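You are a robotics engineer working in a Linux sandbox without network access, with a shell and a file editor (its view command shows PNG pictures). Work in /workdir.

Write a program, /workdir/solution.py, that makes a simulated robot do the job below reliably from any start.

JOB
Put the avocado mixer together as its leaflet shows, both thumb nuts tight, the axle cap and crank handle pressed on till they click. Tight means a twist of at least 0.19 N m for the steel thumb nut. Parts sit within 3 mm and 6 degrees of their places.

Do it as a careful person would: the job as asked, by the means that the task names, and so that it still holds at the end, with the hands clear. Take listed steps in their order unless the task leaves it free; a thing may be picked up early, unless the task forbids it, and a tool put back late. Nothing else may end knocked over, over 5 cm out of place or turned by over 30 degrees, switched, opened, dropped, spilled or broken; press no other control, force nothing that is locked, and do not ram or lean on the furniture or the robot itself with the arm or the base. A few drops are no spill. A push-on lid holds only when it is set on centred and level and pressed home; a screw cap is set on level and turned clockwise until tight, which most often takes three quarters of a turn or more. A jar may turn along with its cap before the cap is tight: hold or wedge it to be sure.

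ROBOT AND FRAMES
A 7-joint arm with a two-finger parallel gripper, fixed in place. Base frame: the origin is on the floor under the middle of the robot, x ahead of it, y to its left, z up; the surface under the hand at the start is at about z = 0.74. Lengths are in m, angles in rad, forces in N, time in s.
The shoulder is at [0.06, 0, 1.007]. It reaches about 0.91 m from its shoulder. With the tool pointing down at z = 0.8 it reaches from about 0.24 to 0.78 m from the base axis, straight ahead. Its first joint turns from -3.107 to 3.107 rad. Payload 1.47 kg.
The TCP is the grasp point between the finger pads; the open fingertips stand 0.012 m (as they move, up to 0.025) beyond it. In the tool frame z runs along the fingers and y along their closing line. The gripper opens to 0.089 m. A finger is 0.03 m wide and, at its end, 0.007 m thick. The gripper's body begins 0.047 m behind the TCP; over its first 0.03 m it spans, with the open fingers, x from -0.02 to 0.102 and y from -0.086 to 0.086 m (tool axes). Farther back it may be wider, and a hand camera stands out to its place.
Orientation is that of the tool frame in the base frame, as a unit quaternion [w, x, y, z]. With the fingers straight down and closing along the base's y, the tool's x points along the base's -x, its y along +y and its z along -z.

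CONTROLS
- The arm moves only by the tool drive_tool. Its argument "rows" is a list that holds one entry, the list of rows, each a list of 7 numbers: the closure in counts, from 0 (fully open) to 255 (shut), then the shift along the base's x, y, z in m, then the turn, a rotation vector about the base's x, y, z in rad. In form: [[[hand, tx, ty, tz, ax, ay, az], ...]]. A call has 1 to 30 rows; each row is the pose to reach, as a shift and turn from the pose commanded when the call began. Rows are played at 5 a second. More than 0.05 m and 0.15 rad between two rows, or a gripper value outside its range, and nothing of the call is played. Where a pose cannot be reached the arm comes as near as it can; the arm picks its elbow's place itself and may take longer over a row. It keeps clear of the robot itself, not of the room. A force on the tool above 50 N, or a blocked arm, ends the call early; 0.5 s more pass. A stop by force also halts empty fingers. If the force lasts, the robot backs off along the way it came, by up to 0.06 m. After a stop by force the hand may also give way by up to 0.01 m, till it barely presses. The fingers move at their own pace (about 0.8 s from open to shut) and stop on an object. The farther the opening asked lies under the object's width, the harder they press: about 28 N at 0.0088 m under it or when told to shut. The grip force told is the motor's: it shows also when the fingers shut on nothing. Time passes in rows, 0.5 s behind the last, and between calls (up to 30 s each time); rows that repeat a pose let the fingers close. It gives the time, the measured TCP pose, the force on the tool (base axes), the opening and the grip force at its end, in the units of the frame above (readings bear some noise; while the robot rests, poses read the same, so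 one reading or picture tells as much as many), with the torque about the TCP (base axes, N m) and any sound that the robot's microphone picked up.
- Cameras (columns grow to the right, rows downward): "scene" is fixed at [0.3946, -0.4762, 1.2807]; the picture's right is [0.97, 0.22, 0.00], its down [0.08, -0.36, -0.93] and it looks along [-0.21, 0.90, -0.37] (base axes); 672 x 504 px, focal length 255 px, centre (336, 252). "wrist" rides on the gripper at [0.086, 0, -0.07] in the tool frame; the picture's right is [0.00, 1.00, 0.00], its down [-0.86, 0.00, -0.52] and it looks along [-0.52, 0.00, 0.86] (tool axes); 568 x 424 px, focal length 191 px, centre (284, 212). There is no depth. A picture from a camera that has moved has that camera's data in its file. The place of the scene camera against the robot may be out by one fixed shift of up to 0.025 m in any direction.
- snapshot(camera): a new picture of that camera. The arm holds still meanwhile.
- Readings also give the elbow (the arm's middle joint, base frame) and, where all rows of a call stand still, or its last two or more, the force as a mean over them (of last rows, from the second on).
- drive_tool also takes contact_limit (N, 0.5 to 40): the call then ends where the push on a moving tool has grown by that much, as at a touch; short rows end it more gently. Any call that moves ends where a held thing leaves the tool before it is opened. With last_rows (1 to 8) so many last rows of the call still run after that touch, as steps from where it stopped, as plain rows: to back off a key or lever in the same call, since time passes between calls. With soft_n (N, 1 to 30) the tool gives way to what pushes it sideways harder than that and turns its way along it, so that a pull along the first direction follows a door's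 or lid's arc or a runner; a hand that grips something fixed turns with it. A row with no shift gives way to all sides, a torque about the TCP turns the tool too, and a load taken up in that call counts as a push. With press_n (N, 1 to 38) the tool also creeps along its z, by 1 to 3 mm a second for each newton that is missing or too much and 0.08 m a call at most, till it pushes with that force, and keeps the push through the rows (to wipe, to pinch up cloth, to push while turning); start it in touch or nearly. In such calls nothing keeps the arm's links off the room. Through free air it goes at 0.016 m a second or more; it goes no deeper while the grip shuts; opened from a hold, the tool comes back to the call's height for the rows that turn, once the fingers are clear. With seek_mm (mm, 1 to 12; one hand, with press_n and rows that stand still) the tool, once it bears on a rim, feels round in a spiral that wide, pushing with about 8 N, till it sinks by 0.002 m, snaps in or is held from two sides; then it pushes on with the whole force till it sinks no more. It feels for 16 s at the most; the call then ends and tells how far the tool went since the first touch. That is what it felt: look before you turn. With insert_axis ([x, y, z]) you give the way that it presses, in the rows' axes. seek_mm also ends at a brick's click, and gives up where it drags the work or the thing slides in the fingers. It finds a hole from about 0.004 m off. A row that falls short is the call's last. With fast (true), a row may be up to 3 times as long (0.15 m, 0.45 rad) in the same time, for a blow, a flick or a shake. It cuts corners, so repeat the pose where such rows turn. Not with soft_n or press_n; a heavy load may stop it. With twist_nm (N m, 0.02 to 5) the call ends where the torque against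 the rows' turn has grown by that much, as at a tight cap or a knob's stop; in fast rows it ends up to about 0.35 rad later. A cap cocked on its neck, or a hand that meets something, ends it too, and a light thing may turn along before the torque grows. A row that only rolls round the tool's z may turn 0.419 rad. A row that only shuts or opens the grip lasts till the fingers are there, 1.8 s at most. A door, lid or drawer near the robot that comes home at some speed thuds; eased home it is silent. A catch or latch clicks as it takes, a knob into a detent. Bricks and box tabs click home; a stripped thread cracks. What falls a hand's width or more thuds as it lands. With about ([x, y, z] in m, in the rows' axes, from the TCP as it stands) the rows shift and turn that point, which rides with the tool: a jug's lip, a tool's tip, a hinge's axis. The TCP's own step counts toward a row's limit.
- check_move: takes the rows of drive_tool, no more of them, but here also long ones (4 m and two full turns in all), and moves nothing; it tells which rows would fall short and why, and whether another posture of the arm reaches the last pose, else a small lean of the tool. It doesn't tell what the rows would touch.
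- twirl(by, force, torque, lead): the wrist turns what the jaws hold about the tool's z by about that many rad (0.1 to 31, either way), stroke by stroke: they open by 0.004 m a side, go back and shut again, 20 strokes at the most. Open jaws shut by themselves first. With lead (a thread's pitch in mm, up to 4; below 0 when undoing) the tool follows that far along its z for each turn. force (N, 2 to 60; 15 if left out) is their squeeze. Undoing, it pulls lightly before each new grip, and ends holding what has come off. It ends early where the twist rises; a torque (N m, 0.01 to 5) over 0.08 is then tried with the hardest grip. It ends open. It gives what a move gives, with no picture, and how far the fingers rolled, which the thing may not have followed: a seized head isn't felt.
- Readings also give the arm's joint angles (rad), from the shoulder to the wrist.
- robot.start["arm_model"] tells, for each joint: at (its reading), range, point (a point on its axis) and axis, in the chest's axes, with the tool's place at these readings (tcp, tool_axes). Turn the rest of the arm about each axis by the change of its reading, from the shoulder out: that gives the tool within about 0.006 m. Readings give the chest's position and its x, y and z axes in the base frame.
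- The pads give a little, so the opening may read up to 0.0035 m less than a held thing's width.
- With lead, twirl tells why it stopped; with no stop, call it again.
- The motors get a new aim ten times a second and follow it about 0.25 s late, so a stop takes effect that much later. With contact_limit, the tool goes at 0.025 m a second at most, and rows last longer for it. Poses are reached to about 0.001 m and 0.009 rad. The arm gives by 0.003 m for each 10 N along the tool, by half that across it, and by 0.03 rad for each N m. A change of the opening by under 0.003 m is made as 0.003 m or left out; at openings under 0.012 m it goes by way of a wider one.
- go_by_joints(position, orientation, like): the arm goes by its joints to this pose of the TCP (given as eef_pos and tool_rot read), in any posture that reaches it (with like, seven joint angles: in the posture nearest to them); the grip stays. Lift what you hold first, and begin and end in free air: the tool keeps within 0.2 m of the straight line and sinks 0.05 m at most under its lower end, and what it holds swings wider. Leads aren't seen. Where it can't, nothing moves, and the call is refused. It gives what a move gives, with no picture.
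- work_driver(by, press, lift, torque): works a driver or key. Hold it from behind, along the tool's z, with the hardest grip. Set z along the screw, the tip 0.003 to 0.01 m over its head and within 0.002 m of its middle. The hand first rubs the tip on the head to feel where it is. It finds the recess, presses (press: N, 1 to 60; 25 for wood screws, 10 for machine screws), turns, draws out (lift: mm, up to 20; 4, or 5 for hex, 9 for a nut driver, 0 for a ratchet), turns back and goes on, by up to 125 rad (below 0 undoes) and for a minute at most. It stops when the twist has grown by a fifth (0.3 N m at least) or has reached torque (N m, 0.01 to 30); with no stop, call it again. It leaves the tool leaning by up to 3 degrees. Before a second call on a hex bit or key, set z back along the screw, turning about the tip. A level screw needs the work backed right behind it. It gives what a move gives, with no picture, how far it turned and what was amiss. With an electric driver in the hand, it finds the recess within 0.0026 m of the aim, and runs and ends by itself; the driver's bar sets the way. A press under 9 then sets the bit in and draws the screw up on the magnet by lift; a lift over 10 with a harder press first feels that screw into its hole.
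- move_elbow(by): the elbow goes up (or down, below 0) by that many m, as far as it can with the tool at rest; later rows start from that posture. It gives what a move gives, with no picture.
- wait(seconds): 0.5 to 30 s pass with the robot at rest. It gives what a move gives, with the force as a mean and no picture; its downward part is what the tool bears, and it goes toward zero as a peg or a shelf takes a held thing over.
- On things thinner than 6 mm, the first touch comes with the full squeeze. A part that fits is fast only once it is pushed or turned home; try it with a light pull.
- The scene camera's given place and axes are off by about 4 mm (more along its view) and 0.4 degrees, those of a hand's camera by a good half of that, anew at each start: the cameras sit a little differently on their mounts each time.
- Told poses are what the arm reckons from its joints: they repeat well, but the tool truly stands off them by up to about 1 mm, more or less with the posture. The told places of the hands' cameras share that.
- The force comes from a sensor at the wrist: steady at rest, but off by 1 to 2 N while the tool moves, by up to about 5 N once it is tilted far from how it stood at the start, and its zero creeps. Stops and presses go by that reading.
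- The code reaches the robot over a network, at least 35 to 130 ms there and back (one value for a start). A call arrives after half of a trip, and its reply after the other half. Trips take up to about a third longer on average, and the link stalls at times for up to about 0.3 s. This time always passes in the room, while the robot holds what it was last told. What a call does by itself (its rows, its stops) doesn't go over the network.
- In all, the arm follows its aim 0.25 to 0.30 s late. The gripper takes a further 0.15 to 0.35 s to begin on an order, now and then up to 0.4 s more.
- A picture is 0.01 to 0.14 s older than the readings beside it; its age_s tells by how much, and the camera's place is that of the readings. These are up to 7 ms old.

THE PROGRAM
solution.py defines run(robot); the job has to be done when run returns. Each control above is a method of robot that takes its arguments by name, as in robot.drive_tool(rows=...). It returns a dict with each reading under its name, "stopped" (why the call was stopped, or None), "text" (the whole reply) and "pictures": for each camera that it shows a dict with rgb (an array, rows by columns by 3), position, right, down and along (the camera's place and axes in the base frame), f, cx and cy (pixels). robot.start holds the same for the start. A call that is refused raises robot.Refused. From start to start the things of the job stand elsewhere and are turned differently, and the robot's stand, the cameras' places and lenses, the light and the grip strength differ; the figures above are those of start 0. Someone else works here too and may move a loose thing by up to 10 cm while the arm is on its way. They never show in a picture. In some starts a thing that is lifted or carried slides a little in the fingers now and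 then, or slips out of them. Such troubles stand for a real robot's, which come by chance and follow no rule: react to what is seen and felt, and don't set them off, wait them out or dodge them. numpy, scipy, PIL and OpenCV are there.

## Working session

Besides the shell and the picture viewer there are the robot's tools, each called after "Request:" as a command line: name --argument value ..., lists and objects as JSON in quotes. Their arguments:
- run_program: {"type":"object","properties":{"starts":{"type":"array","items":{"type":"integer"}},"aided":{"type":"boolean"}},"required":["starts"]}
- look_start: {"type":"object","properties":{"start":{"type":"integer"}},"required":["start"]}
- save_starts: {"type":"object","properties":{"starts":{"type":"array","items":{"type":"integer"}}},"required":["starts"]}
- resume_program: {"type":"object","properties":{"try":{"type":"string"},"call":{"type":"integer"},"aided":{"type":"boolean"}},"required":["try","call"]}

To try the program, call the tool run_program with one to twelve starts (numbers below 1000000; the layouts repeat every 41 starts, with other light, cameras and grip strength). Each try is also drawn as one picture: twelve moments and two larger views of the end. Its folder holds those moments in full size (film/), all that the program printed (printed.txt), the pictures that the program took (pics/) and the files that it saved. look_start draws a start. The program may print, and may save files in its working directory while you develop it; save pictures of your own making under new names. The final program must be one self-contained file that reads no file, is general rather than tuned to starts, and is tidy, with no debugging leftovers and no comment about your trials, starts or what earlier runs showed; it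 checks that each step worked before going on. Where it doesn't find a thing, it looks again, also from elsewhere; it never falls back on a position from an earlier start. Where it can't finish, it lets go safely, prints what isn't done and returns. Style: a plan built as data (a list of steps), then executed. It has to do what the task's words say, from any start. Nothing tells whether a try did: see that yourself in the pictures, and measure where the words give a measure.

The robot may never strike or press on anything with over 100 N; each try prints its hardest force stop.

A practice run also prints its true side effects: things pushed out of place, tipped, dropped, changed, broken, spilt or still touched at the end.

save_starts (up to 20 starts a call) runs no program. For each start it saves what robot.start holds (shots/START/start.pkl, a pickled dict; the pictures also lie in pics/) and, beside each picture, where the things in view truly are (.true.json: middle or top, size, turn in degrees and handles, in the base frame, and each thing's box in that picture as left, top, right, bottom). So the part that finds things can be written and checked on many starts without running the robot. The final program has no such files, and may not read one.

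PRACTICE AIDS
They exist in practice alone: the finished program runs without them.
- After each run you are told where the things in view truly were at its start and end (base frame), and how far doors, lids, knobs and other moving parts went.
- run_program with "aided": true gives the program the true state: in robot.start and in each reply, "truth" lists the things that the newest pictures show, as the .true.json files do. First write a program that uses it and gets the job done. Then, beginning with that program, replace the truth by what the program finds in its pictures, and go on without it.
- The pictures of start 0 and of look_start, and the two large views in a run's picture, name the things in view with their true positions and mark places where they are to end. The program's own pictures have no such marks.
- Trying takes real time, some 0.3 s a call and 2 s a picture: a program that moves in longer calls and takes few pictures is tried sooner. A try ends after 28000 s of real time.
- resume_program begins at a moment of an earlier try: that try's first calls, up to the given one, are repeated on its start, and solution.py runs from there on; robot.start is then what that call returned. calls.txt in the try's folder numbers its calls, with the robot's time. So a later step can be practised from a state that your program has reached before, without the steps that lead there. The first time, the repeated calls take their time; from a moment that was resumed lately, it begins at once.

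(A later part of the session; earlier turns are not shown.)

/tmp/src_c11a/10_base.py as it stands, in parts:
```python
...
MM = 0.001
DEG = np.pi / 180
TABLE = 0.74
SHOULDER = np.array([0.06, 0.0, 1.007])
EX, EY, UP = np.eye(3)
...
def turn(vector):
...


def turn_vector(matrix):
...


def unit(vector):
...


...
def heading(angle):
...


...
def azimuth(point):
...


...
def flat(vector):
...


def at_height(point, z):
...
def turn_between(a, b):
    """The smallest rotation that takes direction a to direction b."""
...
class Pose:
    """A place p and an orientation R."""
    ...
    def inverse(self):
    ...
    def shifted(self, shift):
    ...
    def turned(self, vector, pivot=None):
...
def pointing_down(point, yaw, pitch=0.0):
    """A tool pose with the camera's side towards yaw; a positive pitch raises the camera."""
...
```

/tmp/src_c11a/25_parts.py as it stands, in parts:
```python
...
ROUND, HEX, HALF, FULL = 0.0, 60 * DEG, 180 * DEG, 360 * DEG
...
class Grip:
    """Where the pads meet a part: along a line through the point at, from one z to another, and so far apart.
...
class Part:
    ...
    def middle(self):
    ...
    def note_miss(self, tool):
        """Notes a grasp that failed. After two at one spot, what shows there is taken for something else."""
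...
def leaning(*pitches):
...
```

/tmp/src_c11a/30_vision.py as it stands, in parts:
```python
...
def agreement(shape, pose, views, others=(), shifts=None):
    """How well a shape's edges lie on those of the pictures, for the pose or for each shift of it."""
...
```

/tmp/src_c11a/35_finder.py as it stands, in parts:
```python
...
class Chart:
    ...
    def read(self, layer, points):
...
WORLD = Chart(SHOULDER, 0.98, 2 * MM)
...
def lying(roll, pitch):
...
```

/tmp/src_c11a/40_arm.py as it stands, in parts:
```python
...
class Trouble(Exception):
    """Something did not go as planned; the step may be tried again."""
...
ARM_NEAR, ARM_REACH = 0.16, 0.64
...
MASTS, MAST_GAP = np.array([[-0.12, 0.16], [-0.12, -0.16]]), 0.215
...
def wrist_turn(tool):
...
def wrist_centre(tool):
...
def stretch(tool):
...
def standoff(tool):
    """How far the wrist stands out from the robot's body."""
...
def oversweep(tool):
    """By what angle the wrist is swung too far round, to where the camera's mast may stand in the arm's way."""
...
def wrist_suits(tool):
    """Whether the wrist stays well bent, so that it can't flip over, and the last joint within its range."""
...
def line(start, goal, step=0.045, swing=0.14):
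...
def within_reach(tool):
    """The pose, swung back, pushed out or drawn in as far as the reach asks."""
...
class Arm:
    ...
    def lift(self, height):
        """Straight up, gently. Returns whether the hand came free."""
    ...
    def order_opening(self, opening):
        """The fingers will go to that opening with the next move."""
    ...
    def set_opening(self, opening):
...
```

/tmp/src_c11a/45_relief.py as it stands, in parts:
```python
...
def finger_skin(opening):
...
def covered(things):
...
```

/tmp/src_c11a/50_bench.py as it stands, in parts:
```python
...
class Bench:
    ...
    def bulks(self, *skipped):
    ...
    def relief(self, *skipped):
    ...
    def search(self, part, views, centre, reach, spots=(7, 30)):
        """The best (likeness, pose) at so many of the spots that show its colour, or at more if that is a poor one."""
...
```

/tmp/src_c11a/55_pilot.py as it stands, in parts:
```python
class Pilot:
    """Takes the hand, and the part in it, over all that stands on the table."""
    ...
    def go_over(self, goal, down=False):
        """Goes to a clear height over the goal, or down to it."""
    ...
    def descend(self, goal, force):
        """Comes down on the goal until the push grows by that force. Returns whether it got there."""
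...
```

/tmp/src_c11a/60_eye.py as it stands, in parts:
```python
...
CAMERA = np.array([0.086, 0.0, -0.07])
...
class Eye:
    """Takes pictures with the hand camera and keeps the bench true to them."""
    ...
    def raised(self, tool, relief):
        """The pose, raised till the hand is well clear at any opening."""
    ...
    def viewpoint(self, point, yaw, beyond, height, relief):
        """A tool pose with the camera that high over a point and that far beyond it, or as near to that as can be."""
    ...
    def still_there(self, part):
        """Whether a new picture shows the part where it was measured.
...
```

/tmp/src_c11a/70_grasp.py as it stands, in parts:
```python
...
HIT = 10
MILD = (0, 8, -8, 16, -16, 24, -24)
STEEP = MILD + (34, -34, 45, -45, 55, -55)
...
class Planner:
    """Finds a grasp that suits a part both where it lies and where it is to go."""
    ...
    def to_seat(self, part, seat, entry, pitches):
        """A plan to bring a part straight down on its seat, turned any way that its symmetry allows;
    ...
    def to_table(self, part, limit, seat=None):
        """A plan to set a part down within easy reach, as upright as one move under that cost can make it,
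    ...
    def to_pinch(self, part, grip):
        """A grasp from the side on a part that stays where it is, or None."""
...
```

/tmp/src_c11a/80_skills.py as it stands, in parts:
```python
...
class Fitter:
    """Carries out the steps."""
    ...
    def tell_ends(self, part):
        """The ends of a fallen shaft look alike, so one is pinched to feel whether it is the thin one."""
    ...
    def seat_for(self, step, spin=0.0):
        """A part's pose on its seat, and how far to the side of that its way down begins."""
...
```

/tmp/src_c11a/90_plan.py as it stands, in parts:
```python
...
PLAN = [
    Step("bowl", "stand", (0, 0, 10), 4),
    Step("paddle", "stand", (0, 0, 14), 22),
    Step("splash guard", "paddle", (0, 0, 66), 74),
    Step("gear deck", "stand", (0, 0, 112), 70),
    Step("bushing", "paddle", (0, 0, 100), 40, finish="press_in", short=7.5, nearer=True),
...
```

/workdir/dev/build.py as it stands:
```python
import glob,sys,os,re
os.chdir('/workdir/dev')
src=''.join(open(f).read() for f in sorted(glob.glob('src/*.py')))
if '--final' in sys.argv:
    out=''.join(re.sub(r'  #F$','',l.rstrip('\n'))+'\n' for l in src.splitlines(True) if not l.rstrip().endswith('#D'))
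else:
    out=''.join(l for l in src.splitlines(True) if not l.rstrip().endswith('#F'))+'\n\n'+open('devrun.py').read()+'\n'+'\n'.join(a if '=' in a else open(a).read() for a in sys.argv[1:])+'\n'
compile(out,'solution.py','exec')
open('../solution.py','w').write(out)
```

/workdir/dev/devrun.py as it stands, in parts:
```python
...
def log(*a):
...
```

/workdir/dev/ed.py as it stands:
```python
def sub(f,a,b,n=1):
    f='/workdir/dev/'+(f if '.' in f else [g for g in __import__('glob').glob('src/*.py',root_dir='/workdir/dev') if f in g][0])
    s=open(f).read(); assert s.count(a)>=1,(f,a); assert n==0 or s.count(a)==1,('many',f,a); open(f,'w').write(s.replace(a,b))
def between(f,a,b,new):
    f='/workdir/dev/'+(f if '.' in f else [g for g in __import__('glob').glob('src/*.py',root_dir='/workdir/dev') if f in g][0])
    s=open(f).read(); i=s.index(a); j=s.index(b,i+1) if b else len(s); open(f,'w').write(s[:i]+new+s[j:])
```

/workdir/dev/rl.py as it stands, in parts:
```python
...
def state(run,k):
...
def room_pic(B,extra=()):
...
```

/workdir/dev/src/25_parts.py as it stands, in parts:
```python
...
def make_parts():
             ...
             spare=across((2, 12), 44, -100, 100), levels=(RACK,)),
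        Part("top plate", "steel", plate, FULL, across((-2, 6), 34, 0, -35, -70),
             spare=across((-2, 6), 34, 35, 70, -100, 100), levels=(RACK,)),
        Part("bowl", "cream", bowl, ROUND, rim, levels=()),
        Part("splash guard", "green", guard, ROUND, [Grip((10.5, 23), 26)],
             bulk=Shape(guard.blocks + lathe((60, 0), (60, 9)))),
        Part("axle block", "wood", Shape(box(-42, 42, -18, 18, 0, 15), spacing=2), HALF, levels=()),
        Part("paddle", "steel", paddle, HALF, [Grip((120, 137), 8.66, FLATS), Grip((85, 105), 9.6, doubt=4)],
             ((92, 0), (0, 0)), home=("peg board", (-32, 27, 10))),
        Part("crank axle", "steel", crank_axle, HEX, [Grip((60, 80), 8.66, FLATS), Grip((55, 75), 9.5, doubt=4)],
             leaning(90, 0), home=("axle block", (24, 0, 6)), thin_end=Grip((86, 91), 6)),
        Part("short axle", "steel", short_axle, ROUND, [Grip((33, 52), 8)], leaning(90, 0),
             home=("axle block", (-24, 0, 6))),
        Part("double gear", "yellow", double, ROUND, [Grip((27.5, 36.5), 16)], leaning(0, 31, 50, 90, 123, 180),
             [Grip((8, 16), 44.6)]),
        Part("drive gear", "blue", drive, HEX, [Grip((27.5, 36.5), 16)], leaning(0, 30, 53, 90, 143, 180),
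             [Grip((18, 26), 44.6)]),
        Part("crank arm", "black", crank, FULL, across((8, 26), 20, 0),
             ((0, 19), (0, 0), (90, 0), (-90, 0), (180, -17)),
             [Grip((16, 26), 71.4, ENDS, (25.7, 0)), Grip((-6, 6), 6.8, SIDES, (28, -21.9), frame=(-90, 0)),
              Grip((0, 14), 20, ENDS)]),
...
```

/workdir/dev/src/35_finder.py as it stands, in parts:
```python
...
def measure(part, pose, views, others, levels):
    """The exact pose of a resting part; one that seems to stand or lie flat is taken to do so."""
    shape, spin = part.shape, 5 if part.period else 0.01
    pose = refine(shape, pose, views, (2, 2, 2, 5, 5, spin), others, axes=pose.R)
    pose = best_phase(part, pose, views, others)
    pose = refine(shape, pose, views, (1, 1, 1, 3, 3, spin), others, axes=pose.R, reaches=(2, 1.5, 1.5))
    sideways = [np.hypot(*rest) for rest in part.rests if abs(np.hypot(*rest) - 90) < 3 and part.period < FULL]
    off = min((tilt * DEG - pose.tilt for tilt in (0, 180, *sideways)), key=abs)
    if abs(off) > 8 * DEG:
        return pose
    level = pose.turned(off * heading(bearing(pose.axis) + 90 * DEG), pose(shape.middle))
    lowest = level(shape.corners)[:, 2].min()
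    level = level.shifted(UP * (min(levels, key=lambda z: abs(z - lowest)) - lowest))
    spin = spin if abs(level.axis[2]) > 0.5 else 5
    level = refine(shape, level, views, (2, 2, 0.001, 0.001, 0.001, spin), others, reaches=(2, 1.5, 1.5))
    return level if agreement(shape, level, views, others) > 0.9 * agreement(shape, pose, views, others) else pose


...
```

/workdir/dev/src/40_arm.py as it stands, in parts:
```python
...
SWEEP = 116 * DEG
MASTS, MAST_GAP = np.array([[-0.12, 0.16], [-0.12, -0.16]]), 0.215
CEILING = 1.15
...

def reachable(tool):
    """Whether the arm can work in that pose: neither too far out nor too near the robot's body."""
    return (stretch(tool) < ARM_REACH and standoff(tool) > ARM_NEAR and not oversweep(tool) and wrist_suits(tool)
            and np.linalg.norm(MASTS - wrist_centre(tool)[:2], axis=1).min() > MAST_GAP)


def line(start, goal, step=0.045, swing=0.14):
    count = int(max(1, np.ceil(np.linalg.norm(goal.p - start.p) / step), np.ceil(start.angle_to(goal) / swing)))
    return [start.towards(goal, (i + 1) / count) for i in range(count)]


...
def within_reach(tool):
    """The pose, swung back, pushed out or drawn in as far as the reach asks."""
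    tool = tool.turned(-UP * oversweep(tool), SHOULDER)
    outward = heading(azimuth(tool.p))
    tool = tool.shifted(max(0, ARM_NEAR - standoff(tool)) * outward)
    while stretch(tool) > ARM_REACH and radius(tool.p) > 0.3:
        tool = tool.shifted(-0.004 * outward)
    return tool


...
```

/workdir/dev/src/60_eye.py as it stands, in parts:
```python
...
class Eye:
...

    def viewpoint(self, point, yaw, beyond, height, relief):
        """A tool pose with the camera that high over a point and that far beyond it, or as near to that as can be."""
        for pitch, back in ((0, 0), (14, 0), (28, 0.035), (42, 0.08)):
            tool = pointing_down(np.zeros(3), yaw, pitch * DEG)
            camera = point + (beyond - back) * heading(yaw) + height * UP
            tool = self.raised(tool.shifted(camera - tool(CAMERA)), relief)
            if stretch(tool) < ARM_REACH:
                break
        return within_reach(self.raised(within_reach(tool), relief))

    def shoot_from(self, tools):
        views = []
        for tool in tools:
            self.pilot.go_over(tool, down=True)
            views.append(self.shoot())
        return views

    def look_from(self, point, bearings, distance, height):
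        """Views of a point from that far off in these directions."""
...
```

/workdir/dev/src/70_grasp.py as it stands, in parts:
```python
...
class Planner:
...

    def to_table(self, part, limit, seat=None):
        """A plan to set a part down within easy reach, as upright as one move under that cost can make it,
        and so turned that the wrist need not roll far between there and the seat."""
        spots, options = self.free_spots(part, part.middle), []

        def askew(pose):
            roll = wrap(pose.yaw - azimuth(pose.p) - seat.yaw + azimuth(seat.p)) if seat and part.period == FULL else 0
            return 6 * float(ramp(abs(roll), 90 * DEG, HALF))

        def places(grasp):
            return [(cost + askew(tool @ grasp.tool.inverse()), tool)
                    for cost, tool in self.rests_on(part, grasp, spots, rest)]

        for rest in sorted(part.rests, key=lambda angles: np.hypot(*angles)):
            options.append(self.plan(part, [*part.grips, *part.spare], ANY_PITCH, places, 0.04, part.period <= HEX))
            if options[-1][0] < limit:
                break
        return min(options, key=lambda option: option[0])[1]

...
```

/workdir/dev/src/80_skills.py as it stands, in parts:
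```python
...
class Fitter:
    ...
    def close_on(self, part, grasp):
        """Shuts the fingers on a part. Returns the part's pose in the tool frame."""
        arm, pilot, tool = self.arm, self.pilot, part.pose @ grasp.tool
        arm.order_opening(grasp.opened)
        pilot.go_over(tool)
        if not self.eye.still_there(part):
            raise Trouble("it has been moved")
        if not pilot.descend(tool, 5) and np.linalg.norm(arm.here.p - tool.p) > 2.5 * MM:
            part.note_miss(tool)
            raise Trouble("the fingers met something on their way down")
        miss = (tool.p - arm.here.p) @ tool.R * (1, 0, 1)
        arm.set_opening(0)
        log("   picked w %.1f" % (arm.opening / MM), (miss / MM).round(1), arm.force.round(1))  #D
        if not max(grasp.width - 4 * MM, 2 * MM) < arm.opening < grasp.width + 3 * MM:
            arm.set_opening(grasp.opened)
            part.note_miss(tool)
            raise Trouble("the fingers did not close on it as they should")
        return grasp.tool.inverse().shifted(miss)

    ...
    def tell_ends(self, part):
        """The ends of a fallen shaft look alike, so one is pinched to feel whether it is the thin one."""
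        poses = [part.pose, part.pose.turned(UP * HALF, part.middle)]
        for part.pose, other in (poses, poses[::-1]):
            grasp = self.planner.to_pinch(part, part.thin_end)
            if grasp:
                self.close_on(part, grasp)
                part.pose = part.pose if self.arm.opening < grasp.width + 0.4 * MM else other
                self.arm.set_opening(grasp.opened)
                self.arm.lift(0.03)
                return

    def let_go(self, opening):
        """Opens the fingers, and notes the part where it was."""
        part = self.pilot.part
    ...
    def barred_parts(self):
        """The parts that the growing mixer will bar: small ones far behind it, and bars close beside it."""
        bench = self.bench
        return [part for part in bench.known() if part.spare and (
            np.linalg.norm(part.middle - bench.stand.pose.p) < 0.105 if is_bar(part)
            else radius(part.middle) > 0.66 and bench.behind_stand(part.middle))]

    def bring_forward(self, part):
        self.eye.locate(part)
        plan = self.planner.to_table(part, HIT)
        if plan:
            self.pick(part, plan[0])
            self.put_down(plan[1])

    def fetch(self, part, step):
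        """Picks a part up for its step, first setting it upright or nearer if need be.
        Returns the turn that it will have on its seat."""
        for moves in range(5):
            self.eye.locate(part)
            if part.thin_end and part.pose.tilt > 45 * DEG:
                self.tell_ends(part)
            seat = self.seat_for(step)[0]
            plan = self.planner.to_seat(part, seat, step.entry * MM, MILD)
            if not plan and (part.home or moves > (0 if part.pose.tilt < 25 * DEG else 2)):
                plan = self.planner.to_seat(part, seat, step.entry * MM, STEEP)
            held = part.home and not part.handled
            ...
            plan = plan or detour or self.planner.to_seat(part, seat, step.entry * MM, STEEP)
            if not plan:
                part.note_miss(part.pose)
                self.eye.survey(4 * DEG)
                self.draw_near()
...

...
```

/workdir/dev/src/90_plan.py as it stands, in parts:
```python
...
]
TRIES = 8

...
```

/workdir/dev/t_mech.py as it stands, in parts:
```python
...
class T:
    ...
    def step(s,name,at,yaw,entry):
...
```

```bash
cd /workdir/dev && cat > e_tmp.py <<'EOF'
from ed import *
between('arm','def reachable(tool):','def line(','''def off_masts(tool):
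    """The shift that takes the wrist far enough from where the camera's mast may stand."""
    away = min((flat(wrist_centre(tool) - mast) for mast in MASTS), key=np.linalg.norm)
    return unit(away) * max(0, MAST_GAP - np.linalg.norm(away))


def clear_of_masts(tool):
    return not oversweep(tool) and not off_masts(tool).any()


def reachable(tool):
    """Whether the arm can work in that pose: neither too far out nor too near the robot's body."""
    return stretch(tool) < ARM_REACH and standoff(tool) > ARM_NEAR and clear_of_masts(tool) and wrist_suits(tool)


''')
sub('arm','MASTS, MAST_GAP = np.array([[-0.12, 0.16], [-0.12, -0.16]]), 0.215','MASTS, MAST_GAP = np.array([[-0.12, 0.16, 0], [-0.12, -0.16, 0]]), 0.215')
sub('arm','''    tool = tool.turned(-UP * oversweep(tool), SHOULDER)
''','''    tool = tool.turned(-UP * oversweep(tool), SHOULDER)
    tool = tool.shifted(off_masts(tool))
''')
between('eye','    def viewpoint(self','    def shoot_from','''    def viewpoint(self, point, yaw, beyond, height, relief):
        """A tool pose with the camera that high over a point and that far beyond it, or as near to that as can be.
        Where a mast is in the way, the hand is turned so that the wrist stays ahead of it."""
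        def poses(side):
            for pitch, back in ((0, 0), (14, 0), (28, 0.035), (42, 0.08)):
                level = pointing_down(np.zeros(3), side, pitch * DEG)
                camera = point + (beyond - back) * heading(side) + height * UP
                yield self.raised(level.shifted(camera - level(CAMERA)), relief)

        for tool in poses(yaw):
            if stretch(tool) < ARM_REACH:
                break
        if not clear_of_masts(tool):
            sides = yaw + np.sign(azimuth(point)) * np.arange(6) * 25 * DEG
            tool = next((other for side in sides for other in poses(side) if reachable(other)), tool)
        return within_reach(self.raised(within_reach(tool), relief))

''')
sub('finder','''    return level if agreement(shape, level, views, others) > 0.9 * agreement(shape, pose, views, others) else pose
''','''    fits = agreement(shape, level, views, others) > 0.9 * agreement(shape, pose, views, others)
    return level if fits or lowest < TABLE - 1.5 * MM else pose
''')
sub('plan','TRIES = 8','TRIES = 12')
EOF
python e_tmp.py && python build.py && cat > q7.py <<'EOF'
from rl import *
import tf
B,corr,s=state('044_start76',15); part=B.parts['crank arm']; print(part.middle.round(3),round(part.pose.tilt/DEG),round(part.pose.yaw/DEG))
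E=Eye.__new__(Eye); E.bench=B; E.pilot=Pilot(None,B)
pt=at_height(part.middle,.775); o=azimuth(pt)
for side in (1,-1):
  for way,beyond in ((side,.055),(-side,0)):
    t=E.viewpoint(pt,o+way*35*DEG,beyond,.125,B.relief()); print('cam',((t(CAMERA)-pt)/MM).round(),'roll %.0f lean %.0f'%(wrist_turn(t)/DEG,180-t.tilt/DEG),reachable(t))
F=Fitter.__new__(Fitter); F.bench=B; P=Planner(B); step=PLAN[15]; seat=F.seat_for(step)[0]
P.to_seat(part,seat,step.entry*MM,MILD); r=P.to_table(part,HIT,seat); P.to_seat(part,seat,step.entry*MM,STEEP)
if r: t=part.pose@r[0].tool; print('lean',180-t.tilt/DEG,wrist_centre(t).round(3),'rest tilt',(r[1]@r[0].tool.inverse()).tilt/DEG)
EOF
python q7.py
```

```text
[-0.201  0.341  0.754] 18 87
cam [ 21.  13. 144.] roll 91 lean 42 True
cam [ 78.  17. 144.] roll 78 lean 42 True
cam [ 24.   5. 144.] roll 70 lean 42 True
cam [ 79.  10. 144.] roll 72 lean 42 True
   plan crank arm 7 5.6 pitch -24 20 [ 0.  0. 17.] roll -42 -40
   plan crank arm 31 3.7 pitch -24 20 [ 0.  0. 17.] roll -42 11
   plan crank arm 13 5.6 pitch -24 20 [ 0.  0. 17.] roll -42 -40
lean 42.12278225905544 [-0.147  0.443  0.998] rest tilt 8.537736462515939e-07
```

Request:
resume_program --try "044_start76" --call 596

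```text
start 76: the program ran to its end; ended at 1182 s after 97 calls; force stops 0; side effects: none; picture: runs/045_start76/film.png
truly, at the start (base frame, m): mixer stand middle [0.106, 0.61, 0.831], turned 83.0 degrees; mixer bowl middle [-0.073, 0.617, 0.778], turned -14.0 degrees; splash guard middle [0.391, 0.545, 0.751], turned 10.0 degrees; mashing paddle middle [-0.107, 0.418, 0.82], turned 0.0 degrees; gear deck middle [0.196, 0.426, 0.761], turned 6.0 degrees; top plate middle [0.203, 0.353, 0.758], turned 6.0 degrees; short axle middle [0.392, 0.41, 0.772], turned 2.0 degrees; crank axle middle [0.44, 0.411, 0.791], turned 2.0 degrees; brass bushing middle [0.304, 0.271, 0.749], turned -70.0 degrees; small gear middle [0.118, 0.271, 0.75], turned -163.0 degrees; double gear middle [0.024, 0.301, 0.758], turned -37.0 degrees; drive gear middle [0.193, 0.272, 0.758], turned -152.0 degrees; spacer sleeve middle [0.393, 0.657, 0.759], turned -9.0 degrees; spacer sleeve middle [0.511, 0.31, 0.759], turned 27.0 degrees; crank arm middle [-0.201, 0.341, 0.755], turned 89.0 degrees; steel thumb nut middle [0.501, 0.652, 0.747], turned 145.0 degrees
truly, at the end (base frame, m): mixer stand middle [0.106, 0.569, 0.831], turned 49.0 degrees; mixer bowl middle [0.106, 0.57, 0.788], turned -39.0 degrees; splash guard middle [0.106, 0.57, 0.831], turned 31.0 degrees; mashing paddle middle [0.106, 0.57, 0.824], turned 48.0 degrees; gear deck middle [0.106, 0.57, 0.858], turned -131.0 degrees; top plate middle [0.105, 0.569, 0.905], turned -131.0 degrees; double gear middle [0.085, 0.546, 0.882], turned -33.0 degrees; drive gear middle [0.063, 0.522, 0.882], turned -131.0 degrees; spacer sleeve middle [0.039, 0.494, 0.883], turned 10.0 degrees;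 crank arm middle [0.081, 0.541, 0.928], turned 49.0 degrees; steel thumb nut middle [0.04, 0.494, 0.914], turned 149.0 degrees; steel thumb nut middle [0.172, 0.644, 0.914], turned 63.0 degrees; axle cap middle [0.064, 0.522, 0.943], turned -11.0 degrees; crank handle middle [0.099, 0.561, 0.952], turned -27.0 degrees; plate rest middle [0.2, 0.389, 0.747], turned 5.0 degrees; peg board middle [-0.072, 0.39, 0.754], turned 0.0 degrees
t=1182 calls=693 cpu=12 mem=231M
The mixer is put together.
```

```bash
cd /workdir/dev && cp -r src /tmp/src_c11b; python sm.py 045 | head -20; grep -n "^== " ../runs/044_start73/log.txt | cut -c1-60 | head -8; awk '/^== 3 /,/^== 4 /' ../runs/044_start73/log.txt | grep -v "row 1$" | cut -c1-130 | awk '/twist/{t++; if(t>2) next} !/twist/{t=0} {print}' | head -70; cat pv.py
```

```text
##### 045_start76
 [16 handle call 616]
    plan handle 31 3.6 pitch 55 25.6 [ 0. 0. 31.] roll -96 78
    press 21 gap -3.5 [ 1.2 0.9 15.4] clicked
 [17 cap call 661]
    press 21 gap 0.3 [ 0.1 -5.4 15.9] clicked
13:== 0 bowl call 46 t=95 cpu=28
88:== 1 paddle call 195 t=343 cpu=32
170:== 2 splash guard call 368 t=589 cpu=35
195:== 3 gear deck call 414 t=655 cpu=37
490:== 4 bushing call 1003 t=1493 cpu=50
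512:== 5 short axle call 1044 t=1550 cpu=52
524:== 6 crank axle call 1064 t=1577 cpu=53
539:== 7 small gear call 1091 t=1617 cpu=55
== 3 gear deck call 414 t=655 cpu=37
   search gear deck 0.46
   located c418 p57 [0.395 0.382 0.761] r 0.51 fit 0.58 
   plan gear deck 7 3.6 pitch 0 44 [35.  0.  7.] roll 91 81
   there? 0.65 of 0.65, fit 0.58 [0. 0. 0.]
   picked w 43.9 [ 0.   0.  -0.6] [ 0.3 -0.5  0.5]
   hold 0.58 0.63 [-0. -0.  3.] [0. 0. 0.] 
   hold 0.60 0.61 [-0. -0.  3.] [0. 0. 0.] again
   in hand c427 p60 
   stand stayed? 0.00 of 0.55
   stand jump 0.4 fit 0.55
   hold 0.56 0.61 [-0.  0.  3.] [0. 0. 0.] 
   in hand c433 p63 
   stand stayed? 0.00 of 0.55
   gap 48.6 [ 0.5 -0.1] [-0.  -0.2 -0.1] 
   gap 43.8 [0.3 0.4] [-0.5 -0.6  1.3] 
   twist 0 [1.4 0. ] 0.0
   twist 0 [0.7 1.2] 1.5
   gap 43.5 [-0.1 -0.8] [ 0.1 -0.   1.4] 
     >> 481 the tool went since the first touch [-0.0016, -0.0022, -0.0018]
   seek 
   gap 41.7 [-1.6 -3. ] [0.7 3.  0.5] 
   stand jump 7.6 fit 0.56
   hold 0.56 0.42 [0. 0. 0.] [-0. -3.  0.] 
   in hand c493 p66 
   stand stayed? 0.00 of 0.56
   stand jump 0.2 fit 0.57
   hold 0.55 0.40 [0. 0. 3.] [0. 0. 0.] 
   in hand c499 p69 
   stand stayed? 0.00 of 0.57
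   gap 68.3 [0.3 0.2] [-0.4 -0.1 -0.1] 
   gap 53.2 [0.6 0.6] [-0.9 -0.6  1.9] 
   twist 0 [1.4 0. ] 0.0
   twist 0 [0.7 1.2] 0.0
   gap 45.0 [-0.4  1. ] [-0.5 -0.4  1.4] 
     >> 519 the tool went since the first touch [-0.0013, -0.0025, -0.004]
   seek 
   gap 40.7 [-1.9 -2. ] [-2.1 -1.2  2.3] 
   stand jump 4.9 fit 0.56
   hold 0.27 0.41 [0. 0. 0.] [-0.  3.  0.] 
   hold 0.26 0.41 [0. 0. 0.] [-0.  3.  0.] again
   in hand c533 p73 
   stand stayed? 0.00 of 0.56
   stand jump 0.1 fit 0.57
   hold 0.51 0.42 [-0.2  0.  -3. ] [0. 0. 0.] 
   in hand c539 p76 
   stand stayed? 0.00 of 0.57
   gap 42.0 [0.1 0.9] [-0.  -0.3  1.4] 
   twist 0 [1.4 0. ] 0.3
   twist 0 [0.7 1.2] 0.4
   gap 41.7 [-0.4 -0.1] [-0.2 -0.1  1.4] 
     >> 584 the tool went since the first touch [-0.0014, -0.0012, -0.0003]
     >> 584 stopped in row 5: it sank and bears again, or is held from two sides; the commanded pose is now the measured one
   seek stopped in row 5: it sank and bears again, or is held from two sides; 
   gap 41.0 [-1.7 -1.2] [-0.  -0.2  1. ] 
   stand jump 4.3 fit 0.40
   seated? 0.11 0.66 [-1.1 -0.8  2.6] [-0.7 -0.4 43.7] tilt 6.3
   seat c595 p78  stand 
  TROUBLE it does not sit in its place
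   stand jump 0.5 fit 0.29
   seated? 0.07 0.64 [-0.1 -1.4  1.5] [-0.7 -0.3 43.8] tilt 5.5
   seat c600 p80  stand 
   located c604 p82 [0.453 0.469 0.902] r 0.61 fit 0.64 
   plan gear deck 7 2.1 pitch 0 44 [0. 0. 7.] roll 77 77
   there? 0.64 of 0.64, fit 0.64 [0. 0. 0.]
   picked w 43.9 [-0.1  0.  -0.5] [ 0.7 -0.2  0.5]
   hold 0.64 0.37 [0. 0. 3.] [0. 0. 0.] 
   in hand c611 p84 
   stand stayed? 0.00 of 0.29
   stand jump 0.5 fit 0.55
# pv.py RUN FIRSTPIC n n n : crops of the run's pictures (FIRSTPIC = p-number of the first snapshot in the folder)
from rl import *
run,first,*ks=sys.argv[1:]; fs=[f for f in files(run) if not f.split('/')[-1].startswith('000')]
ims=[cv2.imread(fs[int(k)-int(first)]+'.png')[20:330,104:464] for k in ks]
while len(ims)%3: ims.append(ims[0]*0)
cv2.imwrite('/tmp/a.png',np.vstack([np.hstack(ims[i:i+3]) for i in range(0,len(ims),3)]))
```

```bash
cd /workdir/dev && awk '/^== 3 /{exit} {print}' ../runs/044_start73/log.txt | grep -v "row 1$" | cut -c1-130 | awk '/twist/{t++; if(t>0) next} !/twist/{t=0} {print}' | head -64; grep -h calibration ../runs/044_start*/log.txt | cut -c1-70; awk '/^== 3 /,/^== 4 /' ../runs/044_start73/log.txt | tail -14 | cut -c1-120
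```

```text
   holder peg board ('0.101', [0.198, 0.625]) ('0.011', [0.198, 0.625]) ('0.007', [0.165, 0.654])
   holder axle block ('0.068', [0.579, 0.264]) ('0.030', [0.579, 0.264]) ('0.007', [0.573, 0.269])
   search top plate 0.55
calibration [2.91 0.56 5.61] [ 2.5 -4.4  1. ] missing []
   stand jump 0.8 fit 0.59
pulls 7 []
   search double gear 0.55
   located c37 p17 [0.509 0.658 0.758] r 0.80 fit 0.63 
   plan double gear 31 4.0 pitch 24 16 [ 0.   0.  32.8] roll 4 -36
   there? 0.56 of 0.56, fit 0.63 [0.  0.8 0. ]
   picked w 15.6 [-0.5  0.   0.2] [ 0.  -0.1 -0.4]
== 0 bowl call 46 t=95 cpu=28
   search bowl 0.58
   located c51 p20 [0.455 0.776 0.778] r 0.87 fit 0.78 
   plan bowl 7 inf
   plan bowl 31 7.8 pitch 45 4.5 [ 27.2 -47.   64.5] roll -32 -74
   there? 0.81 of 0.81, fit 0.78 [0.8 0.  0. ]
   picked w 6.8 [-0.6  0.   0.3] [ 0.2  0.1 -0.1]
   search bowl 0.52
   located c68 p23 [0.517 0.113 0.778] r 0.47 fit 0.67 
   plan bowl 7 0.1 pitch -0 4.5 [ -0.  -54.3  64.5] roll -7 55
   there? 0.78 of 0.78, fit 0.67 [0. 0. 0.]
   picked w 4.4 [0.5 0.  0.6] [0.2 0.  0.2]
   hold 0.21 0.41 [-0.   0.3  6. ] [  0. -16.   0.] 
   hold 0.20 0.41 [-0.   0.3  6. ] [  0. -16.   0.] again
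   in hand c78 p26 
   stand stayed? 0.48 of 0.59
   gap 11.7 [1.2 0.9] [-0.3  0.9 -3.4] 
   gap 13.4 [4.2 1. ] [-1.1 -2.6 -3.2] 
     >> 124 the tool went since the first touch [0.0007, -0.0067, -0.0033]
   seek 
   gap 7.6 [ 3.9 -3.3] [-1.1 -2.3 -2. ] 
   gap 5.3 [ 7.3 -1.9] [-3.1 -2.7 -1.6] 
   stand jump 10.7 fit 0.57
   hold 0.61 0.65 [-0.8  0.1  2.9] [0. 0. 0.] 
   in hand c139 p29 
   stand stayed? 0.53 of 0.57
   gap 9.8 [-0.   2.6] [ 0.5  0.1 -2.9] 
   gap 9.7 [1.  0.9] [ 0.9 -2.7 -2.6] 
     >> 184 the tool went since the first touch [0.0014, 0.0048, 0.0004]
   seek 
   gap 5.0 [5.5 6.1] [-0.9 -5.6 -2.6] 
   gap 1.5 [8.3 5.7] [ 1.2 -5.1  2. ] 
   stand jump 6.3 fit 0.53
   seated? 0.72 0.73 [ 0.7  0.7 -0.2] [-0.5  0.3  0. ] tilt 1.2
   seat c195 p31  stand 
== 1 paddle call 195 t=343 cpu=32
   located c199 p33 [0.188 0.67  0.82 ] r 0.68 fit 0.60 
   plan paddle 7 0.5 pitch 0 8.66 [  0.    0.  128.5] roll -30 -13
   there? 0.56 of 0.56, fit 0.60 [0.8 0.  0. ]
   picked w 8.3 [-0.3 -0.   0. ] [ 0.  -0.1  0.1]
   hold 0.29 0.29 [ 0. -0. -4.] [0. 0. 0.] 
   in hand c206 p35 
   stand stayed? 0.50 of 0.53
   gap 30.1 [1.2 1.2] [ 0.3  0.8 -4.9] 
   gap 12.0 [0.8 0.7] [ 0.7  0.7 -3.2] 
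   gap 10.6 [1.5 0.8] [ 1.3  1.1 -3.4] 
   stand jump 0.2 fit 0.57
   hold 0.27 0.46 [ 0. -0.  6.] [ 0. -8.  0.] 
   hold 0.28 0.45 [ 0. -0.  6.] [ 0. -8.  0.] again
   in hand c262 p39 
   stand stayed? 0.53 of 0.57
   gap 5.1 [0.4 0.7] [-0.1  0.3  1.3] 
   gap 3.8 [0.2 0.4] [0.3 0.2 0.7] 
calibration [-0.77  0.59  2.43] [ 1.   6.1 -4.9] missing []
calibration [-0.76 -1.73 -0.33] [-1.6  3.  -0.2] missing []
calibration [-1.62  0.35  0.  ] [ 1.2 -3.  -3.6] missing []
calibration [2.91 0.56 5.61] [ 2.5 -4.4  1. ] missing []
calibration [-0.68 -1.4   3.36] [ 2.  -1.3 -0.8] missing []
calibration [ 1.35 -2.96  4.03] [1.3 2.2 2.7] missing []
calibration [-2.89 -2.44 -1.03] [ 2.  -6.3 -3. ] missing []
calibration [-2.27  0.04  0.64] [ 4.9  1.  -3. ] missing []
calibration [-3.53 -0.6   0.09] [2.8 2.6 5.2] missing []
calibration [0.18 1.55 2.31] [ 1.9 -1.  -2.4] missing []
calibration [-1.19 -0.44  1.06] [-0.9  3.5 -1.5] missing []
calibration [0.84 2.94 2.06] [ 1.5 -2.6 -3.5] missing []
   twist 0 [-0.9  2.7] 0.4
   twist 0 [-2.3  1.6] -0.3
   twist 0 [-2.8  0. ] -0.1
   twist 0 [-2.3 -1.6] -0.1
   twist 0 [-0.9 -2.7] -0.2
   twist 0 [ 0.9 -2.7] -0.4
   twist 0 [ 2.3 -1.6] -0.4
   twist 0 [0. 0.] -0.6
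   gap 42.7 [0.3 0.3] [-0.4  0.1  0.8] 
   gap -1.4 [-0.5  0.1] [-0.4  0.1  1. ] 
   stand jump 0.8 fit 0.53
   seated? 0.66 0.66 [-0.5 -0.2 -1.1] [-0.5 -0.2 -1.1] tilt 2.3
   seat c1003 p125  stand 
== 4 bushing call 1003 t=1493 cpu=50
```

```bash
cd /workdir/dev && awk '/^== 1 /,/^== 3 /' ../runs/044_start73/log.txt | grep -v "row 1$" | grep -v twist | cut -c1-120 | tail -36; cat > q8.py <<'EOF'
from rl import *
for run in sys.argv[1:]:
  for k in (2,3,4,5):
    B,c,s=state(run,k); p=B.parts['paddle']; print(run,k,'paddle top off',(B.stand.pose.inverse()(p.top)/MM).round(1),'tilt %.1f'%(p.pose.tilt/DEG))
EOF
python q8.py 044_start73; python pv.py 044_start73 1 55 61 62 77 78 124
```

```text
     >> 307 the tool went since the first touch [-0.0003, -0.0003, -0.0012]
   seek 
   gap 2.4 [-0.2 -0.5] [1.3 0.3 1. ] 
   stand jump 0.3 fit 0.54
   hold 0.48 0.51 [-0.7 -0.   4.9] [0. 0. 0.] 
   in hand c319 p42 
   stand stayed? 0.54 of 0.54
   gap 24.0 [-0.4  0.4] [0.1 0.  0.1] 
   gap 2.5 [0.5 0.3] [ 0.4 -0.2  0.9] 
   gap 1.0 [ 0.1 -0.3] [ 0.7 -0.2  1.1] 
   stand jump 0.1 fit 0.55
   seated? 0.71 0.71 [-1.  -0.2  0.1] [-1.  -0.2  0.2] tilt 0.2
   seat c368 p44  stand 
== 2 splash guard call 368 t=589 cpu=35
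   search splash guard 0.55
   located c372 p46 [0.657 0.364 0.751] r 0.70 fit 0.67 
   plan splash guard 7 1.3 pitch 0 26 [ 0.   0.  16.8] roll -1 2
   there? 0.67 of 0.67, fit 0.67 [0. 0. 0.]
   picked w 26.0 [-0.2 -0.  -0.2] [ 0.4 -0.6  0.3]
     >> 378 heard thud
     >> 378 stopped in row 6: the held thing left the tool; the commanded pose is now the measured one
  TROUBLE it slipped out of the fingers
   search splash guard 0.45
   located c388 p51 [0.623 0.388 0.756] r 0.68 fit 0.70 
   plan splash guard 7 1.1 pitch 0 26 [ 0.   0.  16.8] roll -72 -6
   there? 0.71 of 0.71, fit 0.70 [0. 0. 0.]
   picked w 26.0 [0.2 0.  1.7] [ 0.4 -0.5  0.5]
   hold 0.63 0.48 [0. 0. 0.] [ 0. -3.  0.] 
   in hand c395 p53 
   stand stayed? 0.50 of 0.55
   gap 51.8 [0.8 0.7] [ 0.3 -0.1  0.8] 
   gap -0.5 [-0.2  0.3] [ 0.6 -0.6  1.1] 
   stand jump 0.2 fit 0.55
   seated? 0.73 0.73 [0.3 0.1 1.8] [0.2 0.1 1.8] tilt 5.4
   seat c414 p55  stand 
== 3 gear deck call 414 t=655 cpu=37
044_start73 2 paddle top off [  0.   -1.3 154. ] tilt 0.2
044_start73 3 paddle top off [-1.000e-01  8.000e-01  1.541e+02] tilt 0.1
044_start73 4 paddle top off [  0.3   0.2 153.7] tilt 0.1
044_start73 5 paddle top off [ -0.    0.2 153.9] tilt 0.1
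```

View /tmp/a.png

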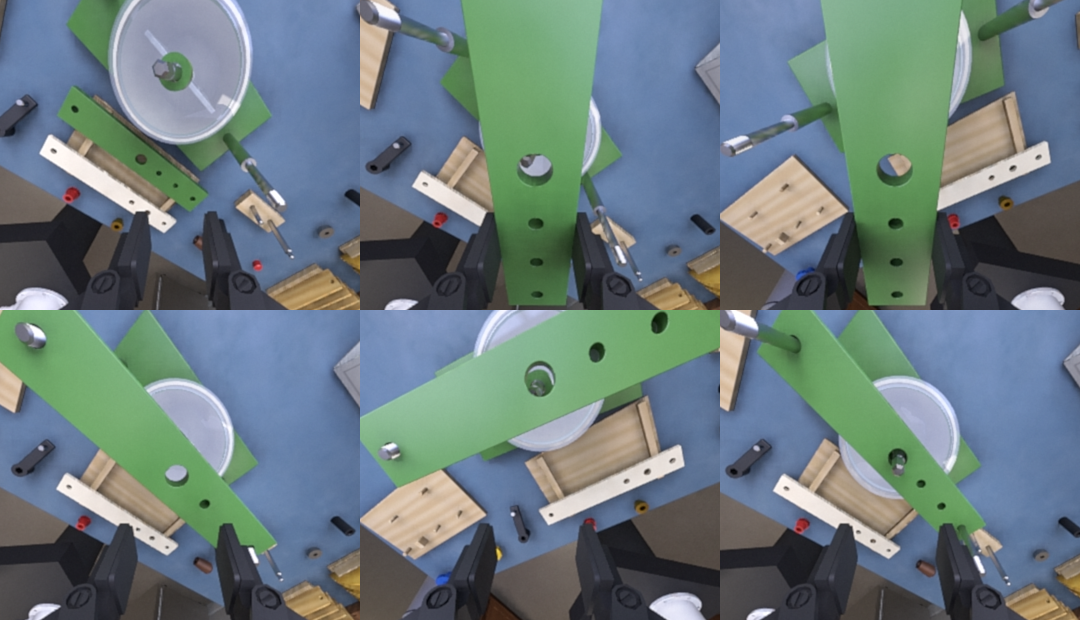

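```bash
cd /workdir/dev && cat > q9.py <<'EOF'
import glob,re,sys
for name in ('gear deck','top plate'):
  out=[]
  for f in sorted(glob.glob('/workdir/runs/0[34]*/log.txt')):
    T=open(f).read(); m=re.search(r'== \d+ '+name+r' call.*?(?=\n== |\Z)',T,re.S)
    if not m: continue
    s='';tw=0
    for l in m.group(0).split('\n'):
        l=l.strip()
        if l.startswith('twist'): tw+=1; continue
        if tw and l.startswith(('gap','seek')): s+='h%d '%tw; tw=0
        if l.startswith('gap'): s+='%.0f '%float(l.split()[1])
        if l.startswith('seek'): s+='S '
        if l.startswith('in hand'): s+='|'
    out.append(re.sub(r'\|+','|',s.strip())[:70])
  print(name,len(out)); print('; '.join(o for o in out if len(o.split())>1))
EOF
python q9.py
```

```text
gear deck 45
|68 54 h1 0; |61 60 h5 39 19 S -2; |54 h3 -0; |53 2 0; |53 h4 -0; |54 h6 -0; |70 h1 54 S 1; |54 46 -0; |54 h6 -0; |54 h2 42 0; |54 48 0; |66 -1; |69 0; |54 0; |53 50 49 2 -0; |68 52 h2 2 0; |68 54 h3 -0; |52 46 2 -1; |51 -0; |66 61 50 36 h6 4 1; |49 39 h14 15 -2; |43 41 36 h12 30 26 0; |68 -0; |54 h6 -0; |49 44 h17 44 S 42 |68 53 h3 45 S 41 |42 h17 42 S 41 |46 44 h17 44 S 4; |68 h4 48 0; |69 h4 53 -1; |54 h17 0; |54 h17 54 S 32 |68 53 51 0
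top plate 41
|4 h5 0; |4 h17 -1; |19 15 4 h1 0; |18 0; |18 4 h17 -0; |4 h6 0; |18 14 12 11 10 h17 4 S 0; |20 h5 4 S -1; |4 h17 -1; |2 -0; |4 1; |3 0; |19 h4 4 -0; |20 h3 4 0; |17 4 h17 4 S 1; |3 0; |19 4 h2 -0; |19 2 h1 0; |3 2 0; |19 4 2 0; |18 4 h17 -0; |19 4 h17 -1; |20 h3 4 S 1; |20 h4 0; |2 0; |18 4 h5 -0; |20 h3 4 S 1
```

```bash
cd /workdir/dev && python pv.py 044_start72 1 75 79 113 115 116 117
```

```text
(no output)
```

View /tmp/a.png

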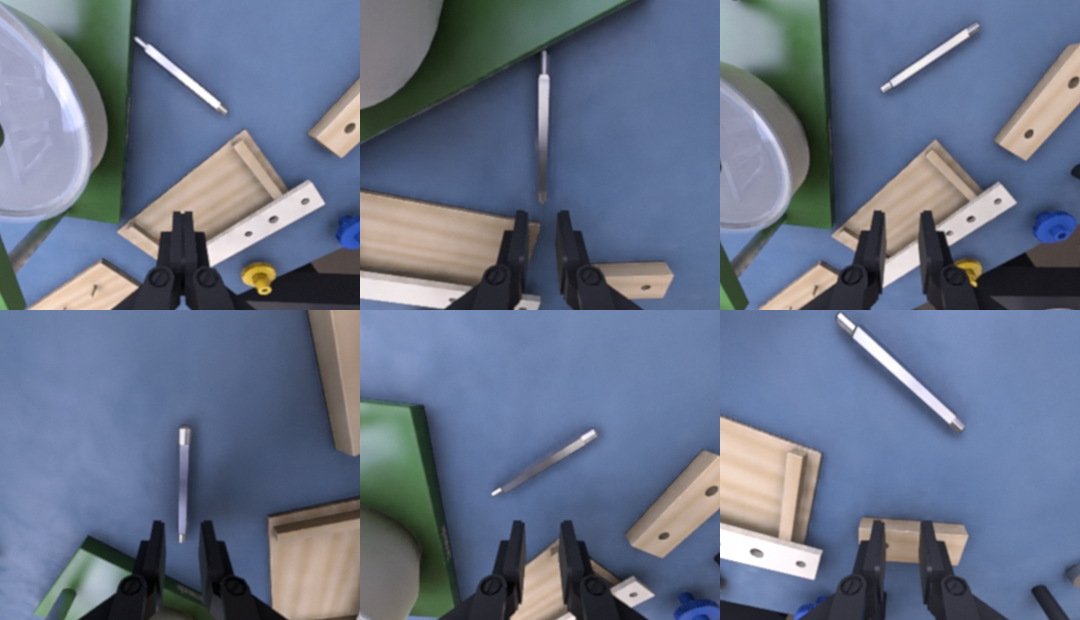

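```bash
cd /workdir/dev && cat > q10.py <<'EOF'
# offline: fetch of a shaft dropped at random spots along its way: q10.py k N run...
from rl import *
import tf; tf.log=log=lambda *a:None
from multiprocessing import Pool
def lie(part,rest,yaw,at):
    p=Pose(R=turn(UP*yaw)@lying(*rest))
    return p.shifted(at_height(at,TABLE)-at_height(p(part.shape.middle),p(part.shape.corners)[:,2].min()))
class Done(Exception): pass
def fetch(B,k,pose):
    step=PLAN[k]; part=B.parts[step.part]; part.pose=pose; part.handled=True; part.failed=[]; part.absent=[]
    F=Fitter.__new__(Fitter); F.bench=B; F.planner=Planner(B); st={'n':''}
    class E:
        def locate(s,p): pass
        def survey(s,a): raise Done
    F.eye=E()
    def pick(p,g): st['g']=g
    def put(tool):
        q=tool@st['g'].tool.inverse()
        if q.tilt<part.shape.tipping*.6: q=q.turned(turn_vector(turn_between(q.axis,UP)))
        part.pose=q.shifted(UP*(TABLE-q(part.shape.corners)[:,2].min())); st['n']+='u' if q.tilt<.3 else 'l'
    def tell(p):
        k=p.pose
        for p.pose in (k,k.turned(UP*HALF,p.middle)):
            if F.planner.to_pinch(p,p.thin_end): p.pose=k; return True
        p.pose=k; st['n']+='?'
    F.pick,F.put_down,F.tell_ends,F.draw_near=pick,put,tell,lambda:None
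    try: F.fetch(part,step); return st['n']+'+'
    except (Done,Trouble): return st['n']+'-FAIL'
k,N=map(int,sys.argv[1:3])
def one(run):
    cv2.setNumThreads(1); B,c,s=state(run,k); part=B.parts[PLAN[k].part]; a,b=part.middle,B.stand.pose.p; rng=np.random.default_rng(1); out=[]
    room=B.room(part); R=B.relief(part)
    while len(out)<N:
        at=a+(b-a)*rng.uniform(0,.9)+rng.normal(0,.03,3); pose=lie(part,part.rests[0],rng.uniform(0,FULL),at); pts=pose(part.shape.skin)
        low=covered([(sh,po) for sh,po in B.bulks(part) if po(sh.corners)[:,2].min()<TABLE+.005 and sh is not B.parts['bowl'].shape])
        if WORLD.read(low,pts).any() or not WORLD.read(B.bare,pts).all(): continue
        out.append(fetch(B,k,pose))
    return run[4:],' '.join(out)
with Pool(2) as p:
    for r in p.imap(one,sys.argv[3:]): print(PLAN[k].part,*r,flush=True)
EOF
R="044_start72 044_start77 044_start79 044_start81"; time (for k in 1 5 6; do timeout 180 python q10.py $k 8 $R; done)
```

```text
paddle start72 l+ l+ l+ l+ l+ l+ + +
paddle start77 -FAIL l+ l+ l+ u+ l+ + +
paddle start79 l+ l+ l+ + l+ + -FAIL l+
paddle start81 -FAIL -FAIL l+ + u+ l+ ll+ l+
short axle start72 l+ l+ l+ + l+ + l+ l+
short axle start77 -FAIL l+ + + l+ l+ -FAIL +
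short axle start79 l+ + l+ l+ l+ + + l+
short axle start81 -FAIL -FAIL -FAIL -FAIL + -FAIL l+ -FAIL
crank axle start72 l+ l+ l+ + l+ + + l+
crank axle start77 l+ + l+ l+ + l+ + l+
crank axle start79 l+ l+ + l+ + + l+ l+
crank axle start81 + l+ -FAIL l+ l+ ?l+ + l+
real	5m14.631s
user	9m34.133s
sys	0m5.297s
```

```bash
cd /workdir/dev && cat > e_tmp.py <<'EOF'
from ed import *
sub('parts','''             ((92, 0), (0, 0)), home=("peg board", (-32, 27, 10))),''','''             ((92, 0), (0, 0)), [Grip((62, 85), 9.6), Grip((15, 36), 16.4)], home=("peg board", (-32, 27, 10))),''')
sub('parts','''             leaning(90, 0), home=("axle block", (24, 0, 6)), thin_end=Grip((86, 91), 6)),''','''             leaning(90, 0), [Grip((10, 30), 9.5), Grip((30, 55), 9.5)], home=("axle block", (24, 0, 6)),
             thin_end=Grip((86, 91), 6)),''')
sub('parts','''[Grip((33, 52), 8)], leaning(90, 0),
             home=''','''[Grip((33, 52), 8)], leaning(90, 0),
             [Grip((1, 20), 8), Grip((20, 33), 8)], home=''')
sub('skills','if part.spare and (\n','if part.spare and not part.home and (\n')
sub('grasp','''    def to_table(self, part, limit, seat=None):
        """A plan to set a part down within easy reach, as upright as one move under that cost can make it,
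        and so turned that the wrist need not roll far between there and the seat."""''','''    def to_table(self, part, rests, limit, seat=None):
        """A plan to set a part down within easy reach, in the most upright of these rests that one move under that
        cost can give it, and so turned that the wrist need not roll far between there and the seat."""''')
sub('grasp','for rest in sorted(part.rests, key=lambda angles: np.hypot(*angles)):','for rest in sorted(rests, key=lambda angles: np.hypot(*angles)):')
sub('skills','self.planner.to_table(part, HIT)','self.planner.to_table(part, part.rests, HIT)')
between('skills','            if part.thin_end and part.pose.tilt','            if not plan:\n','''            sure = not part.thin_end or part.pose.tilt < 45 * DEG or self.tell_ends(part) or moves > 2
            seat, rests = self.seat_for(step)[0], part.rests if sure else part.rests[:1]
            plan = sure and self.planner.to_seat(part, seat, step.entry * MM, MILD)
            if sure and not plan and (part.home or moves > (0 if part.pose.tilt < 25 * DEG else 2)):
                plan = self.planner.to_seat(part, seat, step.entry * MM, STEEP)
            held = part.home and not part.handled
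            detour = None if plan or held else self.planner.to_table(part, rests, np.inf if moves else HIT, seat)
            plan = plan or detour or self.planner.to_seat(part, seat, step.entry * MM, STEEP)
''')
sub('skills','''        """The ends of a fallen shaft look alike, so one is pinched to feel whether it is the thin one."""''','''        """The ends of a fallen shaft look alike, so one is pinched to feel whether it is the thin one.
        Returns whether there was room for that."""''')
sub('skills','''                self.arm.lift(0.03)
                return

''','''                self.arm.lift(0.03)
                return True
        return False

''')
between('skills','        """Shuts the fingers on a part.','        log("   picked w','''        """Shuts the fingers on a part; on a fallen shaft, with their tips skimming the table.
        Returns the part's pose in the tool frame."""
        arm, pilot, tool = self.arm, self.pilot, part.pose @ grasp.tool
        tips = tool(finger_skin(grasp.width))[:, 2].min() - TABLE
        goal = tool.shifted(UP * (0.6 * MM - tips)) if part.home and tips < 4 * MM else tool
        arm.order_opening(grasp.opened)
        pilot.go_over(tool)
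        if not self.eye.still_there(part):
            raise Trouble("it has been moved")
        if not pilot.descend(goal, 5) and np.linalg.norm(arm.here.p - goal.p) > 2.5 * MM:
            part.note_miss(tool)
            raise Trouble("the fingers met something on their way down")
        miss = (tool.p - arm.here.p) @ tool.R * (1, 0, 1)
        arm.set_opening(0)
''')
sub('q7.py','P.to_table(part,HIT,seat)','P.to_table(part,part.rests,HIT,seat)')
EOF
python e_tmp.py && python build.py && R="044_start77 044_start81"; for k in 1 5 6; do timeout 180 python q10.py $k 8 $R; done
cat > q11.py <<'EOF'
from rl import *
ims=[]
for run,k in (('044_start81',5),('044_start77',5)):
    B,c,s=state(run,k); im=room_pic(B); ims.append(cv2.resize(np.ascontiguousarray(im),None,fx=1,fy=1)[...,::-1])
cv2.imwrite('/tmp/a.png',np.hstack(ims))
EOF
python q11.py
```

```text
paddle start77 u+ l+ l+ l+ u+ l+ + +
paddle start81 l+ l+ l+ + u+ u+ l+ l+
short axle start77 -FAIL l+ + + u+ l+ l+ +
short axle start81 -FAIL -FAIL -FAIL -FAIL + l+ l+ -FAIL
crank axle start77 l+ + u+ l+ + l+ + l+
crank axle start81 + l+ -FAIL u+ l+ ?l+ + l+
```

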